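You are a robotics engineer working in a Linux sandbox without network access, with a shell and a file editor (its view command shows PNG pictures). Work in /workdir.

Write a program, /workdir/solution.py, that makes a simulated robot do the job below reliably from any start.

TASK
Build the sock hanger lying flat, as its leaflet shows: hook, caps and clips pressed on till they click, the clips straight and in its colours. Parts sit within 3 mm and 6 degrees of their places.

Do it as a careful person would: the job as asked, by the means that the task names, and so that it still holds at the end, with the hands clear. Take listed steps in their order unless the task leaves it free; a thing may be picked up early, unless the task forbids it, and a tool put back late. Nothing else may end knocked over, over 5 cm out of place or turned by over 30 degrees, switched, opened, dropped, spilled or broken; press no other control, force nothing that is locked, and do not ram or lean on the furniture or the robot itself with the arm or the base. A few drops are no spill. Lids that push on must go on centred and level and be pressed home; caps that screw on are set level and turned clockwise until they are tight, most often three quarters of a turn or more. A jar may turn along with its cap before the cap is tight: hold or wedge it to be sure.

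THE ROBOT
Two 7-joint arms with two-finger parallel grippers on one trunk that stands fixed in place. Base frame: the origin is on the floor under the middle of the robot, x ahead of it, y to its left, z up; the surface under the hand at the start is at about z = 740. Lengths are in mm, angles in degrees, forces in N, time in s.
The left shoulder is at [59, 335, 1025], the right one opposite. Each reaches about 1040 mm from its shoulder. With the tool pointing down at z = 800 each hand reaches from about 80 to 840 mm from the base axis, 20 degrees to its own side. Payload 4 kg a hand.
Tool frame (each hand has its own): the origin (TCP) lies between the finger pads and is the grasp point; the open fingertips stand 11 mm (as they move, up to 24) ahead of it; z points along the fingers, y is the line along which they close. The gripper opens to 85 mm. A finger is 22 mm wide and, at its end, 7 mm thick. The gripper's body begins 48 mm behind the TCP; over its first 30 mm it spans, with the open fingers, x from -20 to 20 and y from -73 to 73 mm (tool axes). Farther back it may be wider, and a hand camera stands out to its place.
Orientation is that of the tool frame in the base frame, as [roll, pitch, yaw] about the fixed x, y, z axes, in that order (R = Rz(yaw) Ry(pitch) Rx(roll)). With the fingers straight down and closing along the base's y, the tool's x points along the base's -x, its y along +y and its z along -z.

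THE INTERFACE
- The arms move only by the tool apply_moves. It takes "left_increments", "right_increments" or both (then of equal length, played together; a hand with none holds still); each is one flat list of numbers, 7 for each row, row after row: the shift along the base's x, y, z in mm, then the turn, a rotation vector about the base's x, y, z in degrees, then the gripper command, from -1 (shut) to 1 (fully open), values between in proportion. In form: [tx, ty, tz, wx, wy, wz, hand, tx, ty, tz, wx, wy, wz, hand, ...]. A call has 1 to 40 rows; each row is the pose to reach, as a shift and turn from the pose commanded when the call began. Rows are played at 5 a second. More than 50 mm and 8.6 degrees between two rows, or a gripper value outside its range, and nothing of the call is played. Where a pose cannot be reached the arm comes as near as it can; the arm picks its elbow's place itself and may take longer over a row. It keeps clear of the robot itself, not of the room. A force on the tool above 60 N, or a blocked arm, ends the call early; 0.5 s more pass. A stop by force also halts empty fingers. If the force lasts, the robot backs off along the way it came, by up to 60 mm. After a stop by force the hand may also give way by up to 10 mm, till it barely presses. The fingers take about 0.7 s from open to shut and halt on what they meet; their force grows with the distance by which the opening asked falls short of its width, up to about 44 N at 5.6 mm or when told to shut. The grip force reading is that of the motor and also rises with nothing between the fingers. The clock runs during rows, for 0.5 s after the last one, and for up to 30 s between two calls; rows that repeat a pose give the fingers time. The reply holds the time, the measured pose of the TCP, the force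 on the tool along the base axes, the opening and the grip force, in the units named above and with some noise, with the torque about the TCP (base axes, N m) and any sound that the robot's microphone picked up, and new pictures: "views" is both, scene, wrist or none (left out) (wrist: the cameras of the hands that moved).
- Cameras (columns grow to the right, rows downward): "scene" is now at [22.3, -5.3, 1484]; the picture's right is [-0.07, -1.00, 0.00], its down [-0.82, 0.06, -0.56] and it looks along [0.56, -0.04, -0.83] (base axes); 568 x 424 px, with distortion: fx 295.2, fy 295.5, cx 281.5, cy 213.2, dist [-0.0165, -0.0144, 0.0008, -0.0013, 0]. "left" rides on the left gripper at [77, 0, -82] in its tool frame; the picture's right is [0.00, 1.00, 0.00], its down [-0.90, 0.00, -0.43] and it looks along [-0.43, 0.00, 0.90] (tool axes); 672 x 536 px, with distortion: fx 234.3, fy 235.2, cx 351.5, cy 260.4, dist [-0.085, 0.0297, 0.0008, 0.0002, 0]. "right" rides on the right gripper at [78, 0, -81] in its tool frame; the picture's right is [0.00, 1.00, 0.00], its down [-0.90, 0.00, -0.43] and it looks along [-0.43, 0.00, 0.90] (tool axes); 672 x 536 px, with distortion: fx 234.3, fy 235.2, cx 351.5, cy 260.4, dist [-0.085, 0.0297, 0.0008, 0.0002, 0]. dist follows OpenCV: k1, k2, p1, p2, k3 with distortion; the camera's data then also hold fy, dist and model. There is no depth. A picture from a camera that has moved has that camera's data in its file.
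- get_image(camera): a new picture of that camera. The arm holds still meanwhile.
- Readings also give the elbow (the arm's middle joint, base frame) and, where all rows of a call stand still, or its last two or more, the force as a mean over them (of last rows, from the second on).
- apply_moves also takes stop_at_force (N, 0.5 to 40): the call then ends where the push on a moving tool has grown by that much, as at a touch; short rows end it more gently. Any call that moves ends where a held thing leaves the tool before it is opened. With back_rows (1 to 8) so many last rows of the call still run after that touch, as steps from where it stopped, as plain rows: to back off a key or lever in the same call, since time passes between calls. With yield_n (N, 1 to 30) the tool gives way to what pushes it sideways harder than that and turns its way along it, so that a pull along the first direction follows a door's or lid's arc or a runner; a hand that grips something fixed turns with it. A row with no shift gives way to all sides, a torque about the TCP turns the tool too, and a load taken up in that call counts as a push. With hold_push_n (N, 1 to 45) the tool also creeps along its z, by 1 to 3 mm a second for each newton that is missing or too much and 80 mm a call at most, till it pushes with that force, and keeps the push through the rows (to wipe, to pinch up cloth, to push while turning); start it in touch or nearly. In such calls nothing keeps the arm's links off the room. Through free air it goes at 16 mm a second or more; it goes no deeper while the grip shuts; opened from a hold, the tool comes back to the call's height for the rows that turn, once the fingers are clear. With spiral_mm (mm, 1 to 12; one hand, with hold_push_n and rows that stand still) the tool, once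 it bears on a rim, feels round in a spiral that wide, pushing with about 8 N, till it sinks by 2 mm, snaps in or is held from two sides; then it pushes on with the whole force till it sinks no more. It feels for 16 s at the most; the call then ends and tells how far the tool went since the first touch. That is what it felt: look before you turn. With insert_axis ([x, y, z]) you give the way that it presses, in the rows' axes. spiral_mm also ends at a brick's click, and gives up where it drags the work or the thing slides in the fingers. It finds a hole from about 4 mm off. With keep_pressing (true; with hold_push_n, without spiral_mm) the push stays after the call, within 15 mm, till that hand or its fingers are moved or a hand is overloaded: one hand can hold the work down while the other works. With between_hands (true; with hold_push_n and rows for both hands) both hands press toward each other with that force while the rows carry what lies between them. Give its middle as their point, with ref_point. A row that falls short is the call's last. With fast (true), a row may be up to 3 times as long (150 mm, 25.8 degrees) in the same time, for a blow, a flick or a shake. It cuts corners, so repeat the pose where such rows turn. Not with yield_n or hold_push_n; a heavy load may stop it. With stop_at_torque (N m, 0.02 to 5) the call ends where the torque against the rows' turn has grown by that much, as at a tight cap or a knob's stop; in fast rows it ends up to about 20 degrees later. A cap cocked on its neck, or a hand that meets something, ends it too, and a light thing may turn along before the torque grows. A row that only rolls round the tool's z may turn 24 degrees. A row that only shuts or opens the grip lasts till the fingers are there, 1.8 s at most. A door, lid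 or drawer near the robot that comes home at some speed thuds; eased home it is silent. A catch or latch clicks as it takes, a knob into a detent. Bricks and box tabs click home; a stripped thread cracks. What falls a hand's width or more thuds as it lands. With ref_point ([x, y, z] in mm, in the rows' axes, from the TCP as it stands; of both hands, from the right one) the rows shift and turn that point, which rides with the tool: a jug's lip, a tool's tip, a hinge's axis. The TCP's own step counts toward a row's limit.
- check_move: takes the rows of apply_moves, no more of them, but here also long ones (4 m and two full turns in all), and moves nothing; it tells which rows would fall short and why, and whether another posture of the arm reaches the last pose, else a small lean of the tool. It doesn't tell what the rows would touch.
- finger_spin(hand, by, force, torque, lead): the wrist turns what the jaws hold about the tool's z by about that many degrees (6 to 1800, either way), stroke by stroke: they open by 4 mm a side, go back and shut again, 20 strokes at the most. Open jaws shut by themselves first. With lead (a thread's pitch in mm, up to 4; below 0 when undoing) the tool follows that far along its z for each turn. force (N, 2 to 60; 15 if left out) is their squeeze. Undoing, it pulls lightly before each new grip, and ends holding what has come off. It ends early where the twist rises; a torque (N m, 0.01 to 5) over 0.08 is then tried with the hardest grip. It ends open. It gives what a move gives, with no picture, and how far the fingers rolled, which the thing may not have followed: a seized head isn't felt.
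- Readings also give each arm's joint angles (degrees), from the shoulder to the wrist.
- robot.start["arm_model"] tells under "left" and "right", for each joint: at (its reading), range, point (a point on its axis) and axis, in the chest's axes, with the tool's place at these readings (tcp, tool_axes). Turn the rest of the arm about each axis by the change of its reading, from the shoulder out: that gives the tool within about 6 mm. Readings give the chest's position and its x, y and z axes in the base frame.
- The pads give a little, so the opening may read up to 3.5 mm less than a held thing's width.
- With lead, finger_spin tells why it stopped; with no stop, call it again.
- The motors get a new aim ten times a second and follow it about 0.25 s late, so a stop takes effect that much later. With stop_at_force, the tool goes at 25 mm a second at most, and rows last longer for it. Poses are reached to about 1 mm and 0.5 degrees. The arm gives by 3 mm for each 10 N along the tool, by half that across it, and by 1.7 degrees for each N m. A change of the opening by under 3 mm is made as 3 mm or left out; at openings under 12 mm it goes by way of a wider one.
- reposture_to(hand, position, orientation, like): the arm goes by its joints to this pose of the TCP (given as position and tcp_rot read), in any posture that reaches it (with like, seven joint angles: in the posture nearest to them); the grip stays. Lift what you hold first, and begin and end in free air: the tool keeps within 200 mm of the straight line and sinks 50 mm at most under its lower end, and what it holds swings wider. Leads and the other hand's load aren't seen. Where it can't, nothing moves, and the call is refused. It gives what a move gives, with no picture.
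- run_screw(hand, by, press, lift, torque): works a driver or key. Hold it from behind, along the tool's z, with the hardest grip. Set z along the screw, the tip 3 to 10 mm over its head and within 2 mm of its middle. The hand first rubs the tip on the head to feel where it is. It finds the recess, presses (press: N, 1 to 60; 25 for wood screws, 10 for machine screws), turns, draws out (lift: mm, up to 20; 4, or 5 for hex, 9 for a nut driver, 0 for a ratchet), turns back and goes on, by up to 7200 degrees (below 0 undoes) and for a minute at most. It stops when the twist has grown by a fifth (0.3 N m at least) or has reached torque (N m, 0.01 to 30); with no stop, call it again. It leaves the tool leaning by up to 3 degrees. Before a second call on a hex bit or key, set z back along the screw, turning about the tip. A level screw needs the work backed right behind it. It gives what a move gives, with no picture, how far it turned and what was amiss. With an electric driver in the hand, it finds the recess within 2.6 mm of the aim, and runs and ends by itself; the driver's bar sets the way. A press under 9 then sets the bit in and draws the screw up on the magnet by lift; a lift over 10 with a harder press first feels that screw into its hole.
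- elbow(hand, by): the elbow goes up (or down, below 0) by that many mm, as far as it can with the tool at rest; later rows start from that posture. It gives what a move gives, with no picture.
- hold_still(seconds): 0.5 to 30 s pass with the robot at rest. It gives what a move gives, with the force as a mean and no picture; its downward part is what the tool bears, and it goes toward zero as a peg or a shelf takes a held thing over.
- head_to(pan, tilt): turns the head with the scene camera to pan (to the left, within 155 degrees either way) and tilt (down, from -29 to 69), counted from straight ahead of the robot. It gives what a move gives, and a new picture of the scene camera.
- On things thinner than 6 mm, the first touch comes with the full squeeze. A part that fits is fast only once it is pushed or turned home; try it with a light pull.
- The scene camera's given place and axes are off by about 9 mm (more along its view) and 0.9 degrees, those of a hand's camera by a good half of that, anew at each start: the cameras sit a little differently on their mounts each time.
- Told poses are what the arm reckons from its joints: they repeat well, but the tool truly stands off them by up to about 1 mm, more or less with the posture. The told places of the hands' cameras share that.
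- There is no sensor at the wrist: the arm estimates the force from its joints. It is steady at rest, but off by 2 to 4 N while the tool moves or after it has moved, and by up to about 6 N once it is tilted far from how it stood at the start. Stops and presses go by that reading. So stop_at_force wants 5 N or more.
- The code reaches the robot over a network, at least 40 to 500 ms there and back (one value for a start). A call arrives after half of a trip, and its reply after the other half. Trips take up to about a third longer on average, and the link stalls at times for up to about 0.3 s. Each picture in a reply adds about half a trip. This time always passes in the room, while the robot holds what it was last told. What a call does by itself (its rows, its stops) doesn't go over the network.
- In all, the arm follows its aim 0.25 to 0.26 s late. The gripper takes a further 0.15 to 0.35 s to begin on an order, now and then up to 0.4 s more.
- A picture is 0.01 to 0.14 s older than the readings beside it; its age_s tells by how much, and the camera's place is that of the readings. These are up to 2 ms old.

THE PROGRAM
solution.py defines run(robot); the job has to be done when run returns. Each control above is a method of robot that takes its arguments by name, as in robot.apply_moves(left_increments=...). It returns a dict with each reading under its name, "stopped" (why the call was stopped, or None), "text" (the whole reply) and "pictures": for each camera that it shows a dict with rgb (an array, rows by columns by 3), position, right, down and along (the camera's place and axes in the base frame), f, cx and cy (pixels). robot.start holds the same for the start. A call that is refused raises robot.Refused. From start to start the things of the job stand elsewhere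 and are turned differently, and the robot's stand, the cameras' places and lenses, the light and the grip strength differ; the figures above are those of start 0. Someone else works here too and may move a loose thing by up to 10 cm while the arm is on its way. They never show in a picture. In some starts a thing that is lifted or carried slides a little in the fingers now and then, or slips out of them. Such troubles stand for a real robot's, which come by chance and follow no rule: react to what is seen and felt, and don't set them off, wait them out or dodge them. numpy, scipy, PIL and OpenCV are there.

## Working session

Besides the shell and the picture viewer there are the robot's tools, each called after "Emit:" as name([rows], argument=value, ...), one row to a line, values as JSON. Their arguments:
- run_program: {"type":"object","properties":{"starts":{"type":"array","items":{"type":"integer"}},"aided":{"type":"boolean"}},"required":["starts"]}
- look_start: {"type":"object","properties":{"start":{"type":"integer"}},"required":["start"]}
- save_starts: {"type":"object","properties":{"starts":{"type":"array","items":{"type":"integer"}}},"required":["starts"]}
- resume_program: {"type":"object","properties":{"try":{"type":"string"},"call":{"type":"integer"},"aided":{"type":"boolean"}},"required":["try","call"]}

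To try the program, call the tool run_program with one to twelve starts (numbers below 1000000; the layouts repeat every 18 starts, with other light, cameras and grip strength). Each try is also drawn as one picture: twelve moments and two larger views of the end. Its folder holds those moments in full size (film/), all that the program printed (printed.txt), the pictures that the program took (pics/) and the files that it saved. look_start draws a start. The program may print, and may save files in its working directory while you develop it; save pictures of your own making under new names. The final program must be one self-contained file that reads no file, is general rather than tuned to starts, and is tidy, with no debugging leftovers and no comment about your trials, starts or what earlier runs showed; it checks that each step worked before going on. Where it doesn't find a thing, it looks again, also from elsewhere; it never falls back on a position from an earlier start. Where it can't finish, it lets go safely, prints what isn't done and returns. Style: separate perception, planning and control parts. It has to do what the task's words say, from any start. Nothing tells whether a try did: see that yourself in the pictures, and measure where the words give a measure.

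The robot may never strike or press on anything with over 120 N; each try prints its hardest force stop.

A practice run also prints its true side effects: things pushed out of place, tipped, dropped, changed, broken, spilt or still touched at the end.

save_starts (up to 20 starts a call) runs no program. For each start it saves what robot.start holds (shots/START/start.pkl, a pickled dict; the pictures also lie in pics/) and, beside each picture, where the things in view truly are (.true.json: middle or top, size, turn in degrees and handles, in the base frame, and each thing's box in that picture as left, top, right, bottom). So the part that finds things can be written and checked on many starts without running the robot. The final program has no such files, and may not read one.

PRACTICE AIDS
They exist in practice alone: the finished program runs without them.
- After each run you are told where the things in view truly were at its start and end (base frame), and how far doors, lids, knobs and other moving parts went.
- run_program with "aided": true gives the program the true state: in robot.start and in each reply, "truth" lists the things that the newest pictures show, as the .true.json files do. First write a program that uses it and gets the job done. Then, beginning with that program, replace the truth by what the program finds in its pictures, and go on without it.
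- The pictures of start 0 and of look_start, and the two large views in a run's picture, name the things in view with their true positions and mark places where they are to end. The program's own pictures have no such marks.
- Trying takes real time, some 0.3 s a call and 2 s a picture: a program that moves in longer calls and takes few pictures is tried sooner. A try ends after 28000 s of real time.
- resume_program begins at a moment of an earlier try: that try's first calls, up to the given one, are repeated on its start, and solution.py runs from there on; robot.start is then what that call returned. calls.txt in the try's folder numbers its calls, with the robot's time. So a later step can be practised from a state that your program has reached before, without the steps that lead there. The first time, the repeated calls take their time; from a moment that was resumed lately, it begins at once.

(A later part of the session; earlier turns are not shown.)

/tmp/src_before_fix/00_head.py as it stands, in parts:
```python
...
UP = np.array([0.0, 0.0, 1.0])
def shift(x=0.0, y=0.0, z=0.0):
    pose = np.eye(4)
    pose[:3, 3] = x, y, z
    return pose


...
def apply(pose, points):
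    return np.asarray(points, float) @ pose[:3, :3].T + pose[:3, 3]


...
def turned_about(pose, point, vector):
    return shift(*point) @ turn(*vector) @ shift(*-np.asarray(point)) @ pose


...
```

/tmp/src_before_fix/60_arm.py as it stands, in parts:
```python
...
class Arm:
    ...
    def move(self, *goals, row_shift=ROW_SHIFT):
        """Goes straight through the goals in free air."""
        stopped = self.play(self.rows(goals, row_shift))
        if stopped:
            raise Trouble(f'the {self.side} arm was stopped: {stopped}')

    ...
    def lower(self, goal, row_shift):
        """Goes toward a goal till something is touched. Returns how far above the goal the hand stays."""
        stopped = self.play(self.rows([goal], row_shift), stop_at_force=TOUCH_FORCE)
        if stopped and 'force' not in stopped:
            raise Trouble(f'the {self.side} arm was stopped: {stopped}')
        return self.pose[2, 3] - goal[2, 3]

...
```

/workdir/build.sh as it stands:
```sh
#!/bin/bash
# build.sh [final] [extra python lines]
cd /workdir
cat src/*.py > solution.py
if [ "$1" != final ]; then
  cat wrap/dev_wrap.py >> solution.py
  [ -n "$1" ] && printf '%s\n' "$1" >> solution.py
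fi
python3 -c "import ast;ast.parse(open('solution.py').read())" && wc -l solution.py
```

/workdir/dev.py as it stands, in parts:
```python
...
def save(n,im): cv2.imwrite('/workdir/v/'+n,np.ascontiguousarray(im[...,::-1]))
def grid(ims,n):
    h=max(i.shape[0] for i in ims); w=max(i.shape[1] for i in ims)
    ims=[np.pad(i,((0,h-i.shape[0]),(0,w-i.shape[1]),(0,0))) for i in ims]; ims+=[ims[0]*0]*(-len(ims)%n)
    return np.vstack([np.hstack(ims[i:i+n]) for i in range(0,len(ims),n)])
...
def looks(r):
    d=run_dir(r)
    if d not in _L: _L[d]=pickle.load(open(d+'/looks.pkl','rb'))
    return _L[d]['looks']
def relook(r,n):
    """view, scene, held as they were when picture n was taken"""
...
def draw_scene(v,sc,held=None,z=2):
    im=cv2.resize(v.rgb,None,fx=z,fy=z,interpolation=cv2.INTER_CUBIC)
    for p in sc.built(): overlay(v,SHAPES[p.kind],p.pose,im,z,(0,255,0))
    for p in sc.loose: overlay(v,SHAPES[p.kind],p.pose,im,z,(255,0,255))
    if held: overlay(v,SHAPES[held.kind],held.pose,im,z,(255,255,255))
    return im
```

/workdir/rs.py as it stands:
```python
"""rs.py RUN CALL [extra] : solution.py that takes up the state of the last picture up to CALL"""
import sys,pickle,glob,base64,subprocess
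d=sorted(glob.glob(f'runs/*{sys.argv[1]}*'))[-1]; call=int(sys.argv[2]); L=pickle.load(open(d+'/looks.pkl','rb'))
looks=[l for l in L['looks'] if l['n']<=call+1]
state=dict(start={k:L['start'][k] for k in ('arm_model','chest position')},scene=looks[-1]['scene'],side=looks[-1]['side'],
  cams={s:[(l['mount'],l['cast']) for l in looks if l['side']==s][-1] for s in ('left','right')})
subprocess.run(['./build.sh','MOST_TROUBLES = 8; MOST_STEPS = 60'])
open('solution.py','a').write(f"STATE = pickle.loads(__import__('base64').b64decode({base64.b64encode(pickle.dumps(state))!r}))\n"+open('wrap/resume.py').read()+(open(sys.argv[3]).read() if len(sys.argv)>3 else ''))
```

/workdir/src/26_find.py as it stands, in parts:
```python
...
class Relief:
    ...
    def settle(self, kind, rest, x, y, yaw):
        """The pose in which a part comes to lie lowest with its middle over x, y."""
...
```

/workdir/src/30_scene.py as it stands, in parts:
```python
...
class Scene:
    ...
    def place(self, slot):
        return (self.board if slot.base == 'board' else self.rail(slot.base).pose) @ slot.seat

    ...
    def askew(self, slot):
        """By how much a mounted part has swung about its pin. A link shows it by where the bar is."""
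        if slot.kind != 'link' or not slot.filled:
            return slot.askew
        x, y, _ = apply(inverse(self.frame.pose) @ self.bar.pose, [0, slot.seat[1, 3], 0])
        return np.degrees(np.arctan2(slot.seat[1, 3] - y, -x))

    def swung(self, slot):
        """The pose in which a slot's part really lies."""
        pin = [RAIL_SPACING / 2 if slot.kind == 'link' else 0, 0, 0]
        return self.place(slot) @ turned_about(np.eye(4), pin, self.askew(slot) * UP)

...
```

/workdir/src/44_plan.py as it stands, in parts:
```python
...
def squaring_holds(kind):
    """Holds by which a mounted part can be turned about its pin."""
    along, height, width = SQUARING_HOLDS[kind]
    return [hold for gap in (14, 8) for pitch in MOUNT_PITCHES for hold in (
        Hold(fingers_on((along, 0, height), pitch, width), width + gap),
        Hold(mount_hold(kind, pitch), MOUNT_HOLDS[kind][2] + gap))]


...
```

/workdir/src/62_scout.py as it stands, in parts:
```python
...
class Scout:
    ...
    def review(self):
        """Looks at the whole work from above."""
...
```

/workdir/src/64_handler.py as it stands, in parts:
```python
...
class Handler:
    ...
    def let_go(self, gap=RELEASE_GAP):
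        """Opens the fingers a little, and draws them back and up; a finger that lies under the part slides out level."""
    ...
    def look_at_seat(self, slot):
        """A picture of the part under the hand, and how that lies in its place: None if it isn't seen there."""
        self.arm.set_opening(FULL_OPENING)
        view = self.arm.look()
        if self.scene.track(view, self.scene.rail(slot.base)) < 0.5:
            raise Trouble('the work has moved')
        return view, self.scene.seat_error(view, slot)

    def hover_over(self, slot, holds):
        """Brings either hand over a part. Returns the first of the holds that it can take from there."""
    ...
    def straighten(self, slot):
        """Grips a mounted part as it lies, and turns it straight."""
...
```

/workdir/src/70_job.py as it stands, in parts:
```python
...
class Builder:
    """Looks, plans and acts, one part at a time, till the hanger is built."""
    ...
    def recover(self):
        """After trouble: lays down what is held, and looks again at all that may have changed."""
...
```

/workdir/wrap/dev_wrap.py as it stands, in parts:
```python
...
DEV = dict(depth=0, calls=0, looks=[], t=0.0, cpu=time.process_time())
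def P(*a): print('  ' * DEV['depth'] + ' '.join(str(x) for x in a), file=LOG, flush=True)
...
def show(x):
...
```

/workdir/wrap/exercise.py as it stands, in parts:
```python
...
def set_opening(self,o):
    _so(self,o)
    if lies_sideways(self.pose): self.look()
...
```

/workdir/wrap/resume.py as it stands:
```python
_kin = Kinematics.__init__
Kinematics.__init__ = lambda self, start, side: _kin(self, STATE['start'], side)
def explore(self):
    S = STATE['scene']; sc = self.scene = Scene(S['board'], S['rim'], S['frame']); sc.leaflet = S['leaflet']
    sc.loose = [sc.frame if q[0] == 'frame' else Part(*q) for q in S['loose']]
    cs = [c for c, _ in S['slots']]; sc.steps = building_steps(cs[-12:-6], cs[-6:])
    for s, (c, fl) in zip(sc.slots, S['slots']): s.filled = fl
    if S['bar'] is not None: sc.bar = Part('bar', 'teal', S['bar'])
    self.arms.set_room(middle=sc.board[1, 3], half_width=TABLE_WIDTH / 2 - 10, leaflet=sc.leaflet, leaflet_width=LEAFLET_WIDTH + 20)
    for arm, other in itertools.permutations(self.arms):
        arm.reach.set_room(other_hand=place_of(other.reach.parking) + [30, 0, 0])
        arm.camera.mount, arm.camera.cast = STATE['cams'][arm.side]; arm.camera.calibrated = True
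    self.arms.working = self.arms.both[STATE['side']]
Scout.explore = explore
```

```bash
cd /workdir && cat src/26_find.py; cat lg sm; ls runs | tail -30; cat dev.py
```

```text
# ======================================================================================
# Perception: the parts
# ======================================================================================

class Relief:
    """The height of the table, the board and some parts, on a 1 mm grid."""
    CORNER, SIZE = np.array([100, -900]), (1000, 1800)

    def __init__(self, board, rim, parts=()):
        self.board, self.rim = board, rim
        self.heights = np.full(self.SIZE, board[2, 3] - BOARD_THICKNESS, np.float32)
        solids = [apply(board, box(-BOARD_DEPTH / 2, BOARD_DEPTH / 2, -BOARD_WIDTH / 2, BOARD_WIDTH / 2, 0, 0)[0])]
        solids += [apply(part.pose, solid) for part in parts for solid in SHAPES[part.kind]]
        for solid in sorted(solids, key=lambda solid: solid[:, 2].max()):
            corners = np.round((solid[:, :2] - self.CORNER)[:, ::-1] * 16).astype(np.int32)
            cv2.fillConvexPoly(self.heights, cv2.convexHull(corners), float(solid[:, 2].max()), cv2.LINE_8, 4)

    def look_up(self, grid, points):
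        index = np.clip(np.round(points[..., :2] - self.CORNER).astype(int), 0, np.array(self.SIZE) - 1)
        return grid[index[..., 0], index[..., 1]]

    def at(self, points):
        return self.look_up(self.heights, points)

    @cached_property
    def footing(self):
        return cv2.erode(self.heights, np.ones((3, 3)))

    @cached_property
    def spaces(self):
        level = self.board[2, 3]
        bare = (np.abs(self.heights - level) < 0.01) | (np.abs(self.heights - level + BOARD_THICKNESS) < 0.01)
        return cv2.distanceTransform(np.uint8(bare), cv2.DIST_L2, 3)

    def space(self, points):
        """The level distance to the nearest part."""
        return self.look_up(self.spaces, points)

    def on_board(self, points, margin=0.0):
        x, y, _ = np.moveaxis(np.abs(apply(inverse(self.board), points)), -1, 0)
        return (x < BOARD_DEPTH / 2 - margin) & (y < BOARD_WIDTH / 2 - margin)

    def bears(self, part):
        """Whether a part lies wholly over the board."""
        return bool(self.on_board(apply(part.pose, HULLS[part.kind])).all())

    def on_table(self, points):
        x, y, _ = np.moveaxis(apply(inverse(self.board), points), -1, 0)
        return (-self.rim < x + BOARD_DEPTH / 2) & (x < BOARD_DEPTH / 2 + 200) & (abs(y) < TABLE_WIDTH / 2 - 25)

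    def settle(self, kind, rest, x, y, yaw):
        """The pose in which a part comes to lie lowest with its middle over x, y."""
        pose = lying(kind, rest, x, y, yaw, 0.0)
        middle, points = apply(pose, MIDDLES[kind]), apply(pose, CLOUDS[kind])
        under = self.look_up(self.footing, middle + 0.9 * (points - middle))  # what barely overlaps an edge slips off
        if np.ptp(under) == 0:
            return shift(z=under[0]) @ pose
        slopes = np.linspace(-0.45, 0.45, 31)
        slopes = np.array(list(itertools.product(slopes, slopes)), np.float32)
        bearing = points[:, 2] < points[:, 2].min() + 11
        arms = np.float32(apply(turn(z=-yaw), points - middle)[bearing, :2])
        lifts = (np.float32(under - points[:, 2])[bearing] - slopes @ arms.T).max(1)
        best = np.argmin(lifts + np.linalg.norm(slopes, axis=1))
        tilt = apply(turn(z=yaw), np.degrees(np.arctan([slopes[best, 1], -slopes[best, 0], 0])))
        return shift(z=lifts[best]) @ turned_about(pose, middle, tilt)


def telling(view, relief, colour, hidden):
    """The pixels at which a colour would show. Grey does so only against the board."""
    clear = (view.clear > 0) & ~hidden
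    if colour == 'grey':
        clear &= view.remembered('board', lambda: grown(view.mask(BOARD, relief.board), -3))
    return clear


def refit(view, relief, part, reaches, hidden):
    """The part as it lies according to this view, scored by its outline and its colour."""
    colour, pose, found = part.colour, part.pose, 0.0
    for reach in reaches:
        pivot = shift(*apply(pose, MIDDLES[part.kind]))
        spin = 0 if part.kind == 'cap' and part.rest != 1 else 15
        pose, found = fit([(view, SHAPES[part.kind], colour, hidden)], pose, pivot, [8, 8, 0, 0, 0, spin], [reach])
        if reach > 2:
            part = replace(part, pose=pose)
            pose = relief.settle(part.kind, part.rest, *part.middle[:2], part.yaw)
    inside = view.mask(SHAPES[part.kind], pose)
    if (inside & (view.clear > 0) & ~hidden).sum() < 0.3 * inside.sum() + 10:
        return replace(part, pose=pose, score=0.0)
    if colour == 'black':
        return replace(part, pose=pose, score=found)
    clear = telling(view, relief, colour, hidden)
    filled, spilt = (view.matte(colour)[area & clear] for area in (inside, grown(inside, 6) & ~inside))
    return replace(part, pose=pose, score=(found + (filled.sum() + 16) / (len(filled) + 20)) / 2
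                   - spilt.sum() / (len(spilt) + 20))


def best_fit(view, relief, guesses, hidden):
    """The one of several guesses at a part that matches the view best."""
    guesses = sorted((refit(view, relief, guess, [8, 5], hidden) for guess in guesses), key=lambda part: -part.score)
    guesses = [refit(view, relief, guess, [3, 2, 2], hidden) for guess in guesses[:4]]
    return max(guesses, key=lambda part: part.score + (0.04 if part.rest == 0 else 0))


def patches(mask, least):
    """The pixels of each patch in a mask."""
    count, labels, stats, _ = cv2.connectedComponentsWithStats(mask.astype(np.uint8))
    return [np.argwhere(labels == i)[:, ::-1] for i in range(1, count) if stats[i, cv2.CC_STAT_AREA] >= least]


def seems_upside_down(view, part, hidden):
    """Whether a part that was fitted upside down really lies so."""
    def light(x, y):
        return sample(view.logs.max(2), view.pixels(apply(part.pose, np.stack(np.broadcast_arrays(x, y, 0), -1))))

    if part.kind == 'cap':  # its hole is darker than its rim
        points = np.outer([2.2, 3.0, 5.0, 6.0], np.exp(1j * np.radians(np.arange(0, 360, 15))))
        circles = light(points.real, points.imag)
        return np.median(circles[2:].mean(0) - circles[:2].min(0)) > 0.45
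    if part.kind == 'clip':  # its stem lies in the shade of its wings
        along = np.linspace(-38, -29, 7)
        stem, *wings = light(along, np.outer([0, 1, -1], np.interp(along, (-44, -13), (4.7, 7.35)))).mean(1)
        return min(wings) - stem > 0.25
    target = view, SHAPES['link'], 'grey', hidden  # a link's eyes are then raised, so they seem farther apart
    return fit([target], part.pose, shift(*part.middle), [3, 3, 10, 0, 0, 3], [5, 5, 3, 2])[0][2, 3] > part.pose[2, 3] - 1


def which_way_up(view, relief, part, hidden):
    """Settles whether a part that lies flat is upright or upside down, which its outline hardly tells."""
    last = len(RESTS[part.kind]) - 1
    if part.kind in ('bar', 'hook') or 0 < part.rest < last:
        return part

    def fitted(rest):
        guess = replace(part, pose=relief.settle(part.kind, rest, *part.middle[:2], part.yaw), rest=rest)
        return part if rest == part.rest else refit(view, relief, guess, [5, 3, 2], hidden)

    flipped = fitted(last)
    return flipped if seems_upside_down(view, flipped, hidden) else fitted(0)


def match_patch(view, relief, kind, colour, evidence, grid, hidden):
    """The part that best explains a patch of colour."""
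    guesses, yaws = [], np.arange(0, 360, 3 if kind == 'bar' else 8)
    for rest in range(len(RESTS[kind])):
        flat = lying(kind, rest, 0, 0, 0, 0)
        if rest == 0 or kind == 'hook':
            axis = grid.search(evidence, SHAPES[kind], flat, yaws, 8)[0][2]
        for yaw in (axis,) if kind == 'hook' or (kind == 'link' and rest != 1) else (axis, axis + 180):
            place = grid.search(evidence, SHAPES[kind], flat, yaw + yaws[:5] - yaws[2], 8)[0]
            guesses.append(Part(kind, colour, relief.settle(kind, rest, *place), rest))
    return which_way_up(view, relief, best_fit(view, relief, guesses, hidden), hidden)


def find_by_colour(view, relief, colour, wanted, hidden):
    """The clips, the hook and the bar, or the links on the board, at the places that are wanted."""
    level, parts = relief.board[2, 3] + 6, []
    clear = telling(view, relief, colour, hidden)
    mask = (view.matte(colour) > 0.5) & clear
    queue = patches(grown(grown(mask, 1), -1), 60)
    while queue:
        pixels = queue.pop()
        points = view.on_level(pixels[::3], level)
        centre, sides, _ = cv2.minAreaRect(np.float32(points[:, :2]))
        centre, length = np.r_[centre, level], max(sides)
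        if not 45 < length < 420 or not relief.on_table(centre) or not wanted(points).any():
            continue
        kind = {'teal': 'bar' if length > 150 else 'hook', 'grey': 'link'}.get(colour, 'clip')
        image = -np.float32(clear)
        image[pixels[:, 1], pixels[:, 0]] = 1
        grid = TopView(centre, [length / 2 + 25] * 2, 4 if kind == 'bar' else 2)
        part = match_patch(view, relief, kind, colour, np.multiply(*grid.lay(view, image)), grid, hidden)
        if part.score > (0.55 if kind == 'link' else 0.35):
            parts.append(part)
            queue += patches((image > 0) & ~grown(view.mask(SHAPES[kind], part.pose), 3), max(60, len(pixels) // 4))
    return parts


def edge_field(image):
    """The doubled direction of the edges as complex numbers, whose length nears 1 for plain edges."""
    slopes = [cv2.Sobel(image, cv2.CV_32F, *order, scale=0.125) for order in ((0, 1), (1, 0))]
    doubled = ((slopes[0] + 1j * slopes[1]) ** 2).sum(2)
    return doubled / (np.abs(doubled) + 0.025 ** 2)


def roundness(edges, step, radii):
    """How well the edges around each point follow circles of these radii."""
    half = int(max(radii) / step) + 2
    offsets = step * (np.arange(-half, half + 1)[:, None] + 1j * np.arange(-half, half + 1))
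    kernel = sum(np.exp(-0.5 * ((np.abs(offsets) - radius) / step) ** 2) / radius for radius in radii)
    kernel = kernel * np.exp(2j * np.angle(offsets)) * (offsets != 0) / kernel.sum()
    return sum(cv2.filter2D(np.float32(part(edges)), -1, np.float32(part(kernel))) for part in (np.real, np.imag))


def plain_edges(view, relief, hidden):
    """A grid under the camera, and on it the edges that no coloured part accounts for."""
    camera = place_of(view.pose)
    height = camera[2] - relief.board[2, 3]
    grid = TopView(camera - (height - 2) * UP, [1.1 * height + 60] * 2, max(1.0, height / 240))
    logs, seen = grid.lay(view, view.logs)
    seen &= grid.lay(view, np.uint8(grown(view.matte('coloured') > 0.5, 4) | hidden))[0] == 0
    seen &= grown(relief.on_table(grid.points - 11 * UP), -4)
    x, y, _ = np.moveaxis(np.abs(apply(inverse(relief.board), grid.points)), -1, 0)
    seen &= np.abs(np.maximum(x - BOARD_DEPTH / 2, y - BOARD_WIDTH / 2)) > 2 + grid.step
    return grid, edge_field(logs) * seen


def find_links(view, relief, wanted, hidden):
    """The grey links. They hardly differ from the table, so there they are found by the run of their edges."""
    links = [link for link in find_by_colour(view, relief, 'grey', wanted, hidden) if relief.bears(link)]
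    hidden = hidden | view.silhouette(links)
    grid, edges = plain_edges(view, relief, hidden)
    layers = np.dstack([edges.real, edges.imag, roundness(edges, grid.step, (3.4, 9)),
                        grid.lay(view, view.matte('wood'))[0]]).astype(np.float32)

    def ahead(image, along, across=0.0):
        return np.roll(image, (round(along / grid.step), round(across / grid.step)), (0, 1))

    best, best_yaw = np.zeros(edges.shape, np.float32), np.zeros(edges.shape)
    for yaw in range(0, 180, 3):
        real, imaginary, eyes, wood = cv2.split(rotated(layers, -yaw))
        lines = -np.cos(np.radians(2 * yaw)) * real - np.sin(np.radians(2 * yaw)) * imaginary
        lines = cv2.dilate(cv2.blur(np.float32(lines), (1, int(90 / grid.step))), np.ones((1, 3)))
        lines -= 0.8 * np.maximum(np.maximum(ahead(lines, 100), ahead(lines, -100)), 0)
        eyes = cv2.dilate(eyes, np.ones((3, 3)))
        scores = (np.minimum(ahead(lines, 0, 6), ahead(lines, 0, -6)) + np.minimum(ahead(eyes, 48), ahead(eyes, -48))
                  - cv2.blur(wood, (3, int(90 / grid.step))))
        scores = rotated(scores, yaw)
        best_yaw[scores > best] = yaw
        best = np.maximum(best, scores)
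    best *= wanted(grid.points) & relief.on_table(grid.points)
    while best.max() > 0.65 and len(links) < 2:
        index = np.unravel_index(np.argmax(best), best.shape)
        guess = Part('link', 'grey', relief.settle('link', 0, *grid.points[index][:2], best_yaw[index]))
        link = best_fit(view, relief, [guess], hidden)
        links += [link] * (not relief.bears(link))
        best[np.linalg.norm(grid.points - grid.points[index], axis=2) < 45] = 0
    return links


def find_caps(view, relief, wanted, hidden):
    """The black caps, as dark spots of their size."""
    grid, edges = plain_edges(view, relief, hidden)
    light = grid.lay(view, view.logs[..., 0])[0]
    size = int(25 / grid.step) | 1
    closed = cv2.morphologyEx(cv2.GaussianBlur(light, (0, 0), 1), cv2.MORPH_CLOSE, np.ones((size, size)))
    dark = cv2.GaussianBlur(closed - light, (0, 0), 4 / grid.step)
    scores = np.minimum(dark, 0.6) + cv2.GaussianBlur(roundness(edges, grid.step, (7.5, 9, 10.5)), (0, 0), 1)
    scores *= wanted(grid.points) & relief.on_table(grid.points)
    caps = []
    for _ in range(6):
        if scores.max() < 0.8:
            break
        index = np.unravel_index(np.argmax(scores), scores.shape)
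        x, y, _ = view.on_level(view.pixels(grid.points[index]), relief.at(grid.points[index]) + 6)[0]
        guesses = [Part('cap', 'black', lying('cap', rest, x, y, yaw, relief.at(np.array([x, y]))), rest)
                   for rest, yaw in [(0, 0), (2, 0)] + [(1, yaw) for yaw in range(0, 360, 30)]]
        cap = which_way_up(view, relief, best_fit(view, relief, guesses, hidden), hidden)
        if cap.score > 0.65 and view.matte('coloured')[view.mask(SHAPES['cap'], cap.pose)].mean() < 0.15:
            caps.append(cap)
        scores[np.linalg.norm(grid.points - grid.points[index], axis=2) < 16] = 0
    return caps
#!/bin/bash
# lg RUN FROM TO : compact log;  lg RUN g PATTERN
f=$(ls -d runs/*$1* | tail -1)/log.txt
c() { sed "s/{'stop_at_force': \([0-9]*\)}/s\1/; s/{'hold_push_n': \([0-9]*\)}/H\1/; s/  */ /g; s/ *$//; s/; the commanded pose is now the measured one//; s/ t0.0\]/]/g; s/ 749.[0-9] / /g" | cut -c1-${W:-170}; }
if [ "$2" = g ]; then grep -nE "$3" $f | c; else sed -n "$2,$3p" $f | grep -v 'next_plan$' | c; fi
#!/bin/bash
# sm RUN [FROM [N]] : one line per pick / trouble
f=$(ls -d runs/*$1* | tail -1)/log.txt
grep -nE "TROUBLE|INSPECTED|> straighten|> nudge|> press_with|END|^ *> pick|> lay_down|> mount|> search|loosen|Traceback" $f | awk -F: -v a=${2:-0} '$1>=a' | sed -E "s/ +/ /g; s/; the commanded pose is now the measured one//; s/ t0.0\]/]/g; s/ 749.[0-9] / /g; s/\.[0-9]+//g; s/ s[01] tool\[[-0-9 ]*/ [/; s/> pick G\(//; s/the (left|right) arm was stopped: stopped in//" | awk '/> (lay_down|mount)/{sub(/^[0-9]+: ?> (lay_down|mount)/," ->"); printf "%s",$0; next}{printf "\n%s",$0}' | cut -c1-${W:-170} | head -${3:-70}
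015_start1
016_start1
017_start1
018_start1
018_start2
019_start0
019_start3
019_start4
019_start5
019_start6
019_start9
020_start0
021_start0
021_start11
022_start11
023_start10
023_start5
023_start7
023_start8
024_start11
024_start12
024_start13
024_start14
025_start28
025_start33
025_start34
025_start35
025_start36
025_start39
026_start35
import pickle,glob,time,sys
for _f in sorted(glob.glob('/workdir/src/*.py')): exec(compile(open(_f).read(),_f,'exec'))
np.set_printoptions(suppress=True,precision=2,linewidth=200)
def data(s): return pickle.load(open(f'/workdir/data/{s}.pkl','rb'))
def save(n,im): cv2.imwrite('/workdir/v/'+n,np.ascontiguousarray(im[...,::-1]))
def grid(ims,n):
    h=max(i.shape[0] for i in ims); w=max(i.shape[1] for i in ims)
    ims=[np.pad(i,((0,h-i.shape[0]),(0,w-i.shape[1]),(0,0))) for i in ims]; ims+=[ims[0]*0]*(-len(ims)%n)
    return np.vstack([np.hstack(ims[i:i+n]) for i in range(0,len(ims),n)])
def label(im,t,y=14): return cv2.putText(np.ascontiguousarray(im),str(t),(2,y),0,.45,(0,255,0),1)
def nominal(D):
    F=np.array([t for t in D['things'] if 'frame' in t['name']][0]['centre'])
    fx,y0=515+50*round((F[0]-515)/50),-15+50*round((F[1]+15)/50)
    if abs(F[0]-548)<2: fx=615
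    return fx-65,y0
def true_pose(t):
    k=t['name'].split()[-1]; c=(np.min(HULLS[k],0)+np.max(HULLS[k],0))/2
    return shift(*t['centre'])@turn(z=t['yaw']+90)@shift(*-c)
def cast_of(D,side):
    bx,y0=nominal(D); X,Y=np.meshgrid(np.arange(-150,150,5)+bx,np.arange(-420,420,5)+y0); B=np.stack([X,Y,X*0+749],-1)
    p=[p for p in D['pics'] if p['side']==side and p['tag']=='cal'][1]; v=View(p,Camera(),p['tool'],p['width']); uv=v.pixels(B)
    l=sample(v.logs,uv)[sample(v.clear,uv)>0]; return np.median(l-l[:,1:2],0)-WOOD_TINT
def overlay(v,shape,pose,im=None,z=1,col=(0,255,0),colour=None):
    if im is None: im=cv2.resize(v.rgb,None,fx=z,fy=z,interpolation=cv2.INTER_CUBIC)
    px,n,_=v.outline(shape,inverse(v.pose)@pose)
    for q in (px+.5)*z-.5:
        x,y=np.round(q).astype(int)
        if 0<=x<im.shape[1] and 0<=y<im.shape[0]: im[y,x]=col
    return im
CAL=pickle.load(open('/workdir/data/cal.pkl','rb'))
def views_of(s,D=None):
    D=D or data(s); cams={side:Camera(CAL[s,side][0],CAL[s,side][1],True) for side in SIDES}; out=[]
    for p in D['pics']:
        v=View(p,cams[p['side']],p['tool'],p['width']); v.tag=p['tag'] if isinstance(p['tag'],str) else 'part'; v.side=p['side']; v.truth=p['truth']
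        v.target=None if isinstance(p['tag'],str) else p['tag'][1]; out.append(v)
    return D,out
def crop(v,X,r,z,im=None):
    c=v.pixels(np.array(X,float)); im=cv2.resize(v.rgb,None,fx=z,fy=z,interpolation=cv2.INTER_CUBIC) if im is None else im
    return cv2.getRectSubPix(im,(2*r*z,2*r*z),tuple((c+.5)*z))
LAY=pickle.load(open('/workdir/data/lay.pkl','rb'))
def hidden_of(s,v): return grown(v.mask(SHAPES['frame'],CAL[s,v.side][2])|v.mask(LEAFLET_STAND,LAY[s][2]),6)
import json
from PIL import Image
def run_dir(r): return sorted(glob.glob(f'/workdir/runs/*{r}*'))[-1]
_L={}
def looks(r):
    d=run_dir(r)
    if d not in _L: _L[d]=pickle.load(open(d+'/looks.pkl','rb'))
    return _L[d]['looks']
def relook(r,n):
    """view, scene, held as they were when picture n was taken"""
    d=run_dir(r); L=[l for l in looks(r) if l['n']==n][0]
    fs=sorted((f for f in glob.glob(d+'/pics/*.png') if not f.split('/')[-1].startswith('000')),key=lambda f:int(f.split('/')[-1].split('_')[0]))
    f=fs[len(fs)-len(looks(r))+[l['n'] for l in looks(r)].index(n)][:-4]; p=json.load(open(f+'.json')); p['rgb']=np.array(Image.open(f+'.png').convert('RGB'))
    v=View(p,Camera(L['mount'],L['cast'],L['calibrated']),L['tool'],L['width']); v.truth=L['truth']; v.number=n; S=L['scene']; sc=None
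    if S:
        sc=Scene(S['board'],S['rim'],S['frame']); sc.leaflet=S['leaflet']
        sc.loose=[sc.frame if q[0]=='frame' else Part(*q) for q in S['loose']]
        if S['slots']:
            cs=[c for c,_ in S['slots']]; sc.steps=building_steps(cs[-12:-6],cs[-6:])
            for s,(c,fl) in zip(sc.slots,S['slots']): s.filled=fl
        if S['bar'] is not None: sc.bar=Part('bar','teal',S['bar'])
    return v,sc,L['held'] and Part(*L['held'])
def draw_scene(v,sc,held=None,z=2):
    im=cv2.resize(v.rgb,None,fx=z,fy=z,interpolation=cv2.INTER_CUBIC)
    for p in sc.built(): overlay(v,SHAPES[p.kind],p.pose,im,z,(0,255,0))
    for p in sc.loose: overlay(v,SHAPES[p.kind],p.pose,im,z,(255,0,255))
    if held: overlay(v,SHAPES[held.kind],held.pose,im,z,(255,255,255))
    return im
```

```bash
cd /workdir && ls runs/026_start35 runs/026_start35/film | head -40; ./sm 025_start35 0 90 | tail -42
```

```text
runs/026_start35:
calls.txt
film
film.png
log.txt
looks.pkl
pics
printed.txt
solution.py

runs/026_start35/film:
00_0s.png
01_51s.png
02_118s.png
03_195s.png
04_310s.png
05_478s.png
06_736s.png
07_908s.png
08_1120s.png
09_1383s.png
10_1705s.png
11_2047s.png
640:red clip r0 [490 257 h-101] [y-101 p12 r-0] w18 o34) -> <the frame's clip 6>
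679:blue clip r0 [639 -168 h0] [y0 p12 r-0] w18 o34) -> <the frame's clip 4>
717:yellow clip r0 [420 -188 h-178] [y-178 p12 r-0] w18 o34) -> <the frame's clip 5>
759:blue clip r0 [626 -229 h0] [y0 p20 r-0] w18 o34) -> <the frame's clip 3>
766: !! TROUBLE  row 7 (left hand): the held thing left the tool
792:blue clip r0 [566 -434 h-115] [y-115 p12 r-0] w18 o34) -> <the frame's clip 3>
827:yellow clip r0 [508 -254 h-11] [y-11 p4 r-0] w18 o34) -> <the bar's clip 4>
864:red clip r0 [639 -283 h103] [y103 p12 r-0] w18 o34) -> <the bar's clip 5>
900:yellow clip r2 [432 -316 h79 t90] [y79 p0 r-0] w14 o40) -> [556 -166 754 h0 t36]
925:yellow clip r0 [556 -168 h1] [y1 p12 r-0] w18 o34) -> <the bar's clip 3>
963:blue clip r0 [481 437 h19] [y19 p4 r-0] w18 o34) -> <the bar's clip 1>
998:red clip r2 [643 497 h7 t90] [y7 p0 r-0] w14 o40) -> [640 457 754 h0 t36]
1023:red clip r0 [640 455 h1] [y1 p12 r-0] w18 o34) -> <the bar's clip 2>
1050:> search ([592 -58 755]) <function Builder.search.<locals>.<lambda> at 0x7fd68d207240>
1061:blue clip r0 [635 -56 750 h0 t7] [y0 p8 r-0] w16 o42)
1065: !! TROUBLE the fingers missed the blue clip
1089:blue clip r0 [635 -56 750 h0 t6] [y0 p8 r-0] w15 o41)
1093: !! TROUBLE the fingers missed the blue clip
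1117:blue clip r0 [635 -56 750 h0 t6] [y0 p8 r-0] w15 o41)
1121: !! TROUBLE the fingers missed the blue clip
1145:blue clip r0 [635 -56 750 h0 t6] [y0 p8 r-0] w15 o41)
1149: !! TROUBLE the fingers missed the blue clip
1173:blue clip r0 [635 -56 750 h0 t6] [y0 p8 r-0] w15 o41)
1177: !! TROUBLE the fingers missed the blue clip
1201:blue clip r0 [635 -56 750 h0 t6] [y0 p8 r-0] w15 o41)
1205: !! TROUBLE the fingers missed the blue clip
1229:blue clip r0 [635 -56 750 h0 t6] [y0 p8 r-0] w15 o41)
1233: !! TROUBLE the fingers missed the blue clip
1257:blue clip r0 [635 -56 750 h0 t6] [y0 p8 r-0] w15 o41)
1261: !! TROUBLE the fingers missed the blue clip
1285:blue clip r0 [635 -56 750 h0 t6] [y0 p8 r-0] w15 o41)
1289: !! TROUBLE the fingers missed the blue clip
1313:blue clip r0 [635 -56 750 h0 t6] [y0 p8 r-0] w15 o41)
1317: !! TROUBLE the fingers missed the blue clip
1341:blue clip r0 [635 -56 750 h0 t6] [y0 p8 r-0] w15 o41)
1345: !! TROUBLE the fingers missed the blue clip
1369:blue clip r0 [635 -56 750 h0 t6] [y0 p8 r-0] w15 o41)
1373: !! TROUBLE the fingers missed the blue clip
1397:blue clip r0 [635 -56 750 h0 t6] [y0 p8 r-0] w15 o41)
1401: !! TROUBLE the fingers missed the blue clip
1402:!! TROUBLE too much went wrong
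1406:END 684 calls 1232 s; cpu 104
```

```bash
cd /workdir && cat > /tmp/a.py <<'E'
from dev import *
L=looks('026_start35'); print([(l['n'],l['side']) for l in L][:20])
ims=[]
for n in [L[0]['n'],L[1]['n']]:
    v,sc,h=relook('026_start35',n); ims.append(draw_scene(v,sc,h,1))
save('a.png',grid(ims,2))
E
PYTHONPATH=. python3 /tmp/a.py
```

```text
Traceback (most recent call last):
  File "/tmp/a.py", line 1, in <module>
    from dev import *
  File "/workdir/dev.py", line 2, in <module>
    for _f in sorted(glob.glob('/workdir/src/*.py')): exec(compile(open(_f).read(),_f,'exec'))
                                                      ~~~~^^^^^^^^^^^^^^^^^^^^^^^^^^^^^^^^^^^^
  File "/workdir/src/00_head.py", line 9, in <module>
    import cv2
ModuleNotFoundError: No module named 'cv2'
```

```bash
cd /workdir && which -a python python3; python -c "import cv2; print(cv2.__version__)"; python3 -c "import cv2; print(cv2.__version__)"; echo $PYTHONPATH; ls
```

```text
/bin/python
/bin/python3
4.12.0
4.12.0
ba.py
base.py
build.sh
cal0.pkl
cam.py
data
dev.py
dev_data.py
ed.py
ex
kin_test.py
lg
ortho.py
pics
rs.py
runs
shots
show_true.py
sm
solution.py
src
start0
t_cal.py
t_cap.py
t_cap2.py
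t_col.py
t_comp.py
t_crop.py
t_crop2.py
t_find.py
t_lay2.py
t_layout.py
t_leaf.py
t_link.py
t_lk.py
t_lk_data.py
t_ov.py
t_ov2.py
t_plan.py
t_shape.py
t_sim.py
t_stem.py
t_tmp.py
t_tmp2.py
t_track.py
v
wrap
```

```bash
cd /workdir && python3 /tmp/a.py
```

```text
[(3, 'right'), (9, 'right'), (15, 'right'), (21, 'right'), (27, 'right'), (33, 'right'), (36, 'left'), (38, 'left'), (40, 'left'), (42, 'left'), (44, 'left'), (46, 'left'), (48, 'left'), (50, 'left'), (52, 'left'), (55, 'right'), (57, 'right'), (59, 'right'), (61, 'right'), (63, 'right')]
```

View /workdir/v/a.png

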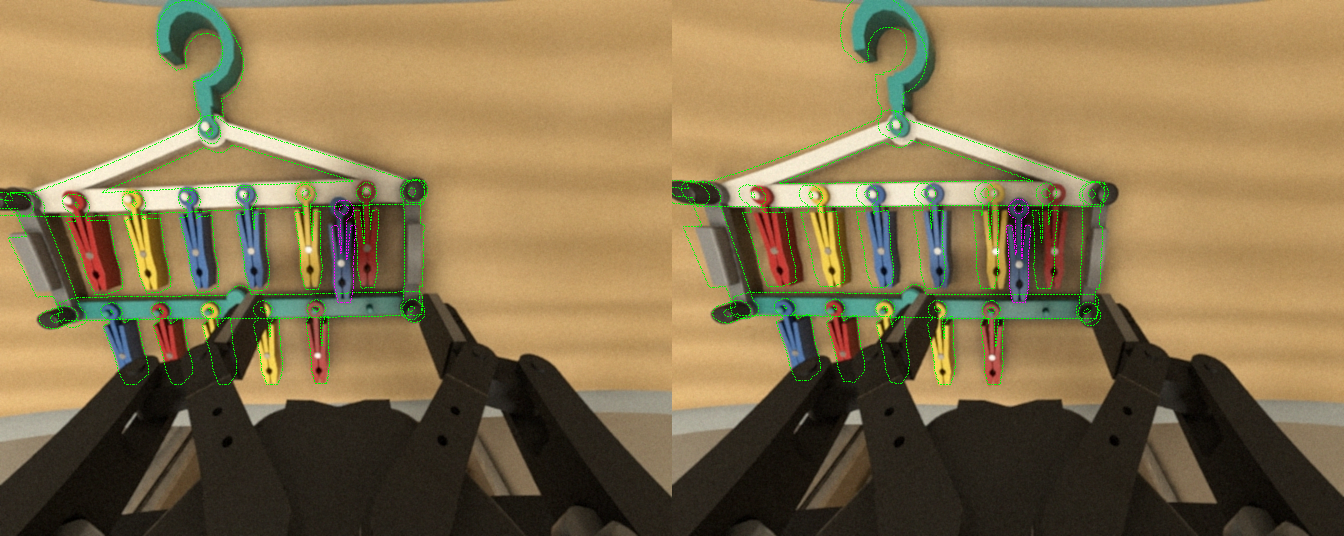

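```bash
cd /workdir && ./sm 023_start10 0 90 | tail -32; cat runs/023_start10/printed.txt | head -20
```

```text
831:red clip r0 [651 -168 h0] [y0 p12 r-0] w18 o34) -> <the bar's clip 2>
867:yellow clip r0 [521 -437 h-62] [y-62 p12 r-0] w18 o34) -> <the bar's clip 4>
881: !! TROUBLE  row 1 (right hand): the held thing left the tool
906:yellow clip r0 [685 10 763 h-1 t10] [y-1 p8 r-0] w18 o44) -> [579 -24 h0]
929:yellow clip r0 [579 -25 h-0] [y-0 p12 r-0] w18 o34) -> <the bar's clip 4>
966:blue clip r0 [425 425 740 h94] [y93 p-4 r-10] w18 o44) -> [603 407 h0]
995:blue clip r0 [604 406 h-2] [y-2 p12 r-0] w18 o34) -> <the bar's clip 1>
1005: !! TROUBLE the fingers have no room at the bar's clip 1 -> [603 407 h0]
1011: !! TROUBLE  row 8 (left hand): the held thing left the tool
1036:blue clip r0 [615 374 h27] [y27 p12 r-0] w18 o34) -> <the bar's clip 1>
1046: !! TROUBLE the fingers have no room at the bar's clip 1 -> [615 359 h0]
1079:yellow clip r0 [430 249 740 h-85] [y-85 p-4 r10] w15 o41) -> [603 263 h0]
1104:yellow clip r0 [603 262 h0] [y0 p12 r-0] w18 o34) -> <the bar's clip 3>
1139:blue clip r0 [615 359 h-0] [y-0 p12 r-0] w18 o34) -> <the bar's clip 1>
1149: !! TROUBLE the fingers have no room at the bar's clip 1 -> [615 359 h0]
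1182:blue clip r0 [615 359 h0] [y0 p12 r-0] w18 o34) -> <the bar's clip 1>
1192: !! TROUBLE the fingers have no room at the bar's clip 1 -> [615 359 h0]
1225:blue clip r0 [615 359 h-0] [y-0 p12 r-0] w18 o34) -> <the bar's clip 1>
1235: !! TROUBLE the fingers have no room at the bar's clip 1 -> [615 359 h0]
1268:blue clip r0 [615 359 h0] [y0 p12 r-0] w18 o34) -> <the bar's clip 1>
1278: !! TROUBLE the fingers have no room at the bar's clip 1 -> [615 359 h0]
1311:blue clip r0 [616 359 h0] [y0 p12 r-0] w18 o34) -> <the bar's clip 1>
1321: !! TROUBLE the fingers have no room at the bar's clip 1 -> [615 359 h0]
1327: !! TROUBLE  row 6 (left hand): the held thing left the tool
1352:blue clip r0 [618 300 h37] [y37 p12 r-0] w18 o34) -> <the bar's clip 1>
1362: !! TROUBLE the fingers have no room at the bar's clip 1 -> [627 275 h0]
1395:blue clip r0 [628 275 h-0] [y-0 p12 r-0] w18 o34) -> <the bar's clip 1>
1460:INSPECTED hook 0 -0 h-0; left link None; frame's left cap -0 -0 h-0; frame's clip 1 0 -0 h0; frame's clip 2 -0 -0 h0; frame's clip 3 0 -0 h0; right link 2 12 h-15; f
1461:> straighten <the right link> 16
1501:!! TROUBLE the work has moved
1502:!! TROUBLE too much went wrong
1506:END 740 calls 1194 s; cpu 78
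Trouble: the left arm was stopped: stopped in row 1 (left hand): the held thing left the tool; the commanded pose is now the measured one
Trouble: the right arm was stopped: stopped in row 1 (right hand): the held thing left the tool; the commanded pose is now the measured one
Trouble: the fingers have no room at the bar's clip 1
Trouble: the left arm was stopped: stopped in row 8 (left hand): the held thing left the tool; the commanded pose is now the measured one
Trouble: the fingers have no room at the bar's clip 1
Trouble: the fingers have no room at the bar's clip 1
Trouble: the fingers have no room at the bar's clip 1
Trouble: the fingers have no room at the bar's clip 1
Trouble: the fingers have no room at the bar's clip 1
Trouble: the fingers have no room at the bar's clip 1
Trouble: the left arm was stopped: stopped in row 6 (left hand): the held thing left the tool; the commanded pose is now the measured one
Trouble: the fingers have no room at the bar's clip 1
Trouble: the work has moved
Stopped: too much went wrong
Not done: the straight seat of the left link, the straight seat of the right link, the straight seat of the bar
```

```bash
cd /workdir && ./lg 023_start10 864 905; grep -n "track frame" runs/023_start10/log.txt | awk -F'moved' '{print $1 $2}' | awk 'NR%6==0' | cut -c1-120 | tail -22
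```

```text
 fresh yellow clip r0 [521.1 -437.9 h-62.2] s0.71 moved [-0.24 1.23 0. ]
< next_plan Plan(right G(yellow clip r0 [521.1 -437.9 h-62.2] s0.71 tool[508.8 -414.5 777.8 y-62.2 p12.0 r-0.0] w18.6 o34.6) -> <the bar's clip 4>) (0.0s)
> pick G(yellow clip r0 [521.1 -437.9 h-62.2] s0.71 tool[508.8 -414.5 777.8 y-62.2 p12.0 r-0.0] w18.6 o34.6)
 #442 751s r 5 [509.7 -414.0 801.4 y-62.1 p12.1 r0.1] F [-0. -2. 2.] w34.8
 #443 753s r 7 [508.7 -414.8 777.7 y-62.1 p12.1 r0.1] F [ 0. -1. 1.] w34.8 s8
 #444 754s r 1 [508.8 -414.7 778.0 y-62.1 p12.1 r0.1] F [ 0. -1. 1.] w18.4
 #445 756s r 6 [508.6 -414.0 820.1 y-62.1 p12.1 r0.1] F [-2. -1. -1.] w18.4
> mount <the bar's clip 4>
 #446 760s r 14 [511.0 14.3 800.3 y0.9 p12.1 r0.2] F [-0. 1. 0.] w18.4
 #447 picture 448_right
 held yellow clip r0 [536.9 14.6 771.3 h1.3 t0.6] s0.69 moved [-0.43 -0.08 -0.44] [-0.05 0.61 0.44]
 track bar 0.92 [553.0 37.1 h0.9] moved [-0.1 -0.8 0.0 h0.0]
 #448 761s r 2 [527.3 14.2 800.1 y0.6 p12.7 r0.2] F [-0. -0. 0.] w18.4
 > thread [527.2 14.0 789.2 y0.6 p12.7 r0.2] [527.2 14.0 778.2 y0.6 p12.7 r0.2] 3
 #449 762s r 2 [525.7 13.8 788.8 y0.6 p12.6 r0.1] F [-2. 0. 1.] w16.4
 #450 763s r 5 [527.1 13.4 790.5 y0.6 p12.7 r0.2] F [-1. -0. -0.] w0.0 STOP e tool
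 !! TROUBLE the right arm was stopped: stopped in row 1 (right hand): the held thing left the tool
> recover
 #451 764s r 1 [527.0 13.4 790.3 y0.6 p12.7 r0.2] F [-1. -0. -1.] w0.0
 #452 765s r 3 [527.1 13.4 817.5 y0.6 p12.7 r0.2] F [ 0. -1. -1.] w0.0
 > review
 #453 766s r 5 [586.9 34.2 942.7 y-0.2 p10.0 r-0.2] F [-1. 0. -0.] w85.2
 #454 picture 455_right
 track frame 0.08 [648.1 35.3 h0.4] moved [-0.0 0.0 0.0 h-0.0]
 track bar 0.01 [553.0 37.1 h0.9] moved [0.0 0.0 0.0 h-0.0]
 track frame 0.94 [766.3 39.3 h19.5] moved [-0.3 -0.0 0.0 h-0.0]
 track bar 0.93 [668.7 35.1 h19.1] moved [-0.1 -0.5 0.0 h0.0]
 observe view455 [608.07 34.95 749.47] 240 (0.3s)
 new yellow clip r0 [686.0 10.2 763.1 h-1.2 t10.3] s0.77
 #455 769s r 4 [527.8 13.7 875.5 y0.0 p11.9 r0.1] F [2. 1. 0.] w85.2
 #456 picture 457_right
 observe view457 [527.1 13.4 749.47] 170 (0.3s)
< next_plan Plan(right G(yellow clip r0 [686.3 10.2 763.1 h-1.4 t10.3] s0.70 tool[659.9 10.5 785.5 y-1.4 p8.0 r-0.0] w18.7 o44.7) -> [579.8 -24.8 h0.0]) (0.3s)
> look_at yellow clip r0 [686.3 10.2 763.1 h-1.4 t10.3] s0.70 -1.39
 #457 771s r 4 [634.2 11.2 845.0 y-1.2 p12.2 r0.2] F [ 0. -0. 0.] w85.2
 #458 picture 459_right
 observe view459 [643.71 11.09 762.56] 110 (0.3s)
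 fresh yellow clip r0 [685.6 10.3 763.1 h-1.4 t10.3] s0.73 moved [-0.68 0.17 0. ]
< next_plan Plan(right G(yellow clip r0 [685.6 10.3 763.1 h-1.4 t10.3] s0.73 tool[659.3 10.7 785.1 y-1.4 p8.0 r-0.0] w18.7 o44.7) -> [579.8 -24.8 h0.0]) (0.3s)
280:  track frame 0.99 [640.4 36.7 749.5 h0.3 t0.0]  [0.6 0.7 0.0 h0.1 t0.0]
415:  track frame 0.95 [641.3 34.0 749.5 h0.2 t0.0]  [-0.2 -0.5 0.0 h0.1 t0.0]
593:  track frame 0.89 [643.6 33.9 749.5 h0.3 t0.0]  [-0.1 0.3 0.0 h-0.1 t0.0]
699:  track frame 0.92 [645.8 33.7 749.5 h0.5 t0.0]  [0.3 1.3 0.0 h0.0 t0.0]
1018:    track frame 0.94 [766.2 38.6 749.5 h19.3 t0.0]  [-0.3 -0.6 0.0 h-0.2 t0.0]
1208:    track frame 0.93 [766.7 39.1 749.5 h19.3 t0.0]  [0.1 0.5 0.0 h0.0 t0.0]
1334:    track frame 0.94 [766.9 38.8 749.5 h19.3 t0.0]  [0.2 -0.4 0.0 h0.0 t0.0]
1437:track frame 0.96 [767.0 38.7 749.5 h19.4 t0.0]  [-0.0 0.3 0.0 h0.1 t0.0]
1490:track frame 0.92 [767.5 39.3 749.5 h19.8 t0.0]  [0.2 0.2 0.0 h0.1 t0.0]
```

```bash
cd /workdir && mkdir -p ex && cat > ex/swivel.py <<'E'
def twist(self, slot, angle):
    scene = self.scene
    hold = self.hover_over(slot, squaring_holds(slot.kind))
    self.look_at_seat(slot)
    arm, tool = self.arm, scene.swung(slot) @ hold.tool
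    arm.set_opening(hold.opening)
    arm.settle(shift(z=18) @ tool)
    arm.lower(tool, 3)
    arm.set_opening(0)
    pin = apply(scene.place(slot), [48 if slot.kind == 'link' else 0, 0, 0])
    for k in (1, 2, 3):
        arm.move(turned_about(tool, pin, angle * k / 3 * UP), row_shift=3)
        P('torque', DEV['reply'][arm.side + '_wrist_torque'])
    self.let_go()
def build(self):
    sc = self.scene
    self.scout.review()
    for name, angle in (("the bar's clip 1", 15), ('the hook', -15), ('the left link', 10)):
        slot = [s for s in sc.slots if s.name == name][0]
        try:
            P('TWIST', name); twist(self.handler, slot, angle); self.scout.review()
            P('ASKEW', sc.askew(slot), show(sc.frame), show(sc.bar))
            self.handler.straighten(slot); self.scout.review()
            P('ASKEW', sc.askew(slot), show(sc.frame), show(sc.bar))
        except Trouble as t:
            self.recover()
Builder.build = build
E
python3 rs.py 025_start35 559 ex/swivel.py
```

```text
2658 solution.pymkdir: cannot create directory ‘ex’: File exists
Traceback (most recent call last):
  File "/workdir/rs.py", line 8, in <module>
    open('solution.py','a').write(f"STATE = pickle.loads(__import__('base64').b64decode({base64.b64encode(pickle.dumps(state))!r}))\n"+open('wrap/resume.py').read()+(open(sys.argv[3]).read() if len(sys.argv)>3 else ''))
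                                                                                                                                                                      ~~~~^^^^^^^^^^^^^
NotADirectoryError: [Errno 20] Not a directory: 'ex/swivel.py'
```

Emit:
resume_program(try="025_start35", call=559)

```text
start 35: the program ran to its end; ended at 1364 s after 157 calls; force stops 0; side effects: none; picture: runs/027_start35/film.png
truly, at the start (base frame, mm): white hanger frame middle [665.0, 35.0, 760.0], turned -90.0 degrees; teal hanger bar middle [497.0, 11.0, 760.0], turned -105.0 degrees; grey hanger link middle [806.0, 415.0, 753.0], turned -106.0 degrees; grey hanger link middle [898.0, -227.0, 746.0], turned -121.0 degrees; teal hanger hook middle [725.0, -382.0, 756.0], turned 91.0 degrees; black press cap middle [769.0, 259.0, 755.0], turned -116.0 degrees; black press cap middle [804.0, 337.0, 746.0], turned -173.0 degrees; black press cap middle [707.0, -196.0, 755.0], turned -119.0 degrees; black press cap middle [799.0, -57.0, 746.0], turned -121.0 degrees; red hanger clip middle [497.0, 290.0, 756.0], turned 169.0 degrees; yellow hanger clip middle [475.0, -248.0, 756.0], turned -101.0 degrees; blue hanger clip middle [593.0, 173.0, 756.0], turned -163.0 degrees; blue hanger clip middle [580.0, -404.0, 756.0], turned 155.0 degrees; yellow hanger clip middle [419.0, -348.0, 749.0], turned -101.0 degrees; red hanger clip middle [597.0, 333.0, 756.0], turned 164.0 degrees; blue hanger clip middle [597.0, -20.0, 756.0], turned 17.0 degrees
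truly, at the end (base frame, mm): white hanger frame middle [901.0, -254.0, 756.0], turned -31.0 degrees; teal hanger bar middle [842.0, -356.0, 758.0], turned -31.0 degrees; grey hanger link middle [735.0, -240.0, 768.0], turned 150.0 degrees; grey hanger link middle [992.0, -395.0, 757.0], turned -30.0 degrees; teal hanger hook middle [931.0, -204.0, 751.0], turned -31.0 degrees; black press cap middle [760.0, -198.0, 771.0], turned -57.0 degrees; black press cap middle [711.0, -283.0, 773.0], turned -113.0 degrees; black press cap middle [1017.0, -353.0, 762.0], turned -60.0 degrees; black press cap middle [969.0, -436.0, 762.0], turned -63.0 degrees; red hanger clip middle [969.0, -364.0, 749.0], turned -31.0 degrees; yellow hanger clip middle [842.0, -400.0, 753.0], turned -31.0 degrees; blue hanger clip middle [559.0, 93.0, 756.0], turned -67.0 degrees; blue hanger clip middle [851.0, -293.0, 754.0], turned -31.0 degrees; yellow hanger clip middle [802.0, -377.0, 755.0], turned -31.0 degrees; red hanger clip middle [772.0, -245.0, 756.0], turned -30.0 degrees; blue hanger clip middle [890.0, -316.0, 752.0], turned -31.0 degrees
Trouble: the fingers missed the yellow clip
Trouble: the fingers met something at the blue clip
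Trouble: the fingers met something at the grey link
Trouble: the fingers met something at the red clip
Trouble: the right arm was stopped: stopped in row 7 (right hand): the held thing left the tool; the commanded pose is now the measured one
Trouble: the work can't be found
Trouble: the work can't be found
Trouble: the work can't be found
Trouble: the work can't be found
Stopped: too much went wrong
Not done: the frame, the hook, the bar, the left link, the right link, the frame's left cap, the frame's right cap, the bar's left cap, the bar's right cap, the frame's clip 1, the frame's clip 2, the frame's clip 3, the frame's clip 4, the frame's clip 5, the frame's clip 6, the bar's clip 1, the bar's clip 2, the bar's clip 3, the bar's clip 4, the bar's clip 5, the bar's clip 6
```

```bash
cd /workdir && mkdir -p tx && cat > tx/swivel.py <<'E'
def twist(self, slot, angle):
    scene = self.scene
    hold = self.hover_over(slot, squaring_holds(slot.kind))
    self.look_at_seat(slot)
    arm, tool = self.arm, scene.swung(slot) @ hold.tool
    arm.set_opening(hold.opening)
    arm.settle(shift(z=18) @ tool)
    arm.lower(tool, 3)
    arm.set_opening(0)
    pin = apply(scene.place(slot), [48 if slot.kind == 'link' else 0, 0, 0])
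    for k in (1, 2, 3):
        arm.move(turned_about(tool, pin, angle * k / 3 * UP), row_shift=3)
        P('torque', DEV['reply'][arm.side + '_wrist_torque'])
    self.let_go()
def build(self):
    sc = self.scene
    self.scout.review()
    for name, angle in (("the bar's clip 1", 15), ('the hook', -15), ('the left link', 10)):
        slot = [s for s in sc.slots if s.name == name][0]
        try:
            P('TWIST', name); twist(self.handler, slot, angle); self.scout.review()
            P('ASKEW', sc.askew(slot), show(sc.frame), show(sc.bar))
            self.handler.straighten(slot); self.scout.review()
            P('ASKEW', sc.askew(slot), show(sc.frame), show(sc.bar))
        except Trouble as t:
            self.recover()
Builder.build = build
E
python3 rs.py 025_start35 559 tx/swivel.py && tail -3 solution.py | cut -c1-100
```

```text
2658 solution.py
        except Trouble as t:
            self.recover()
Builder.build = build
```

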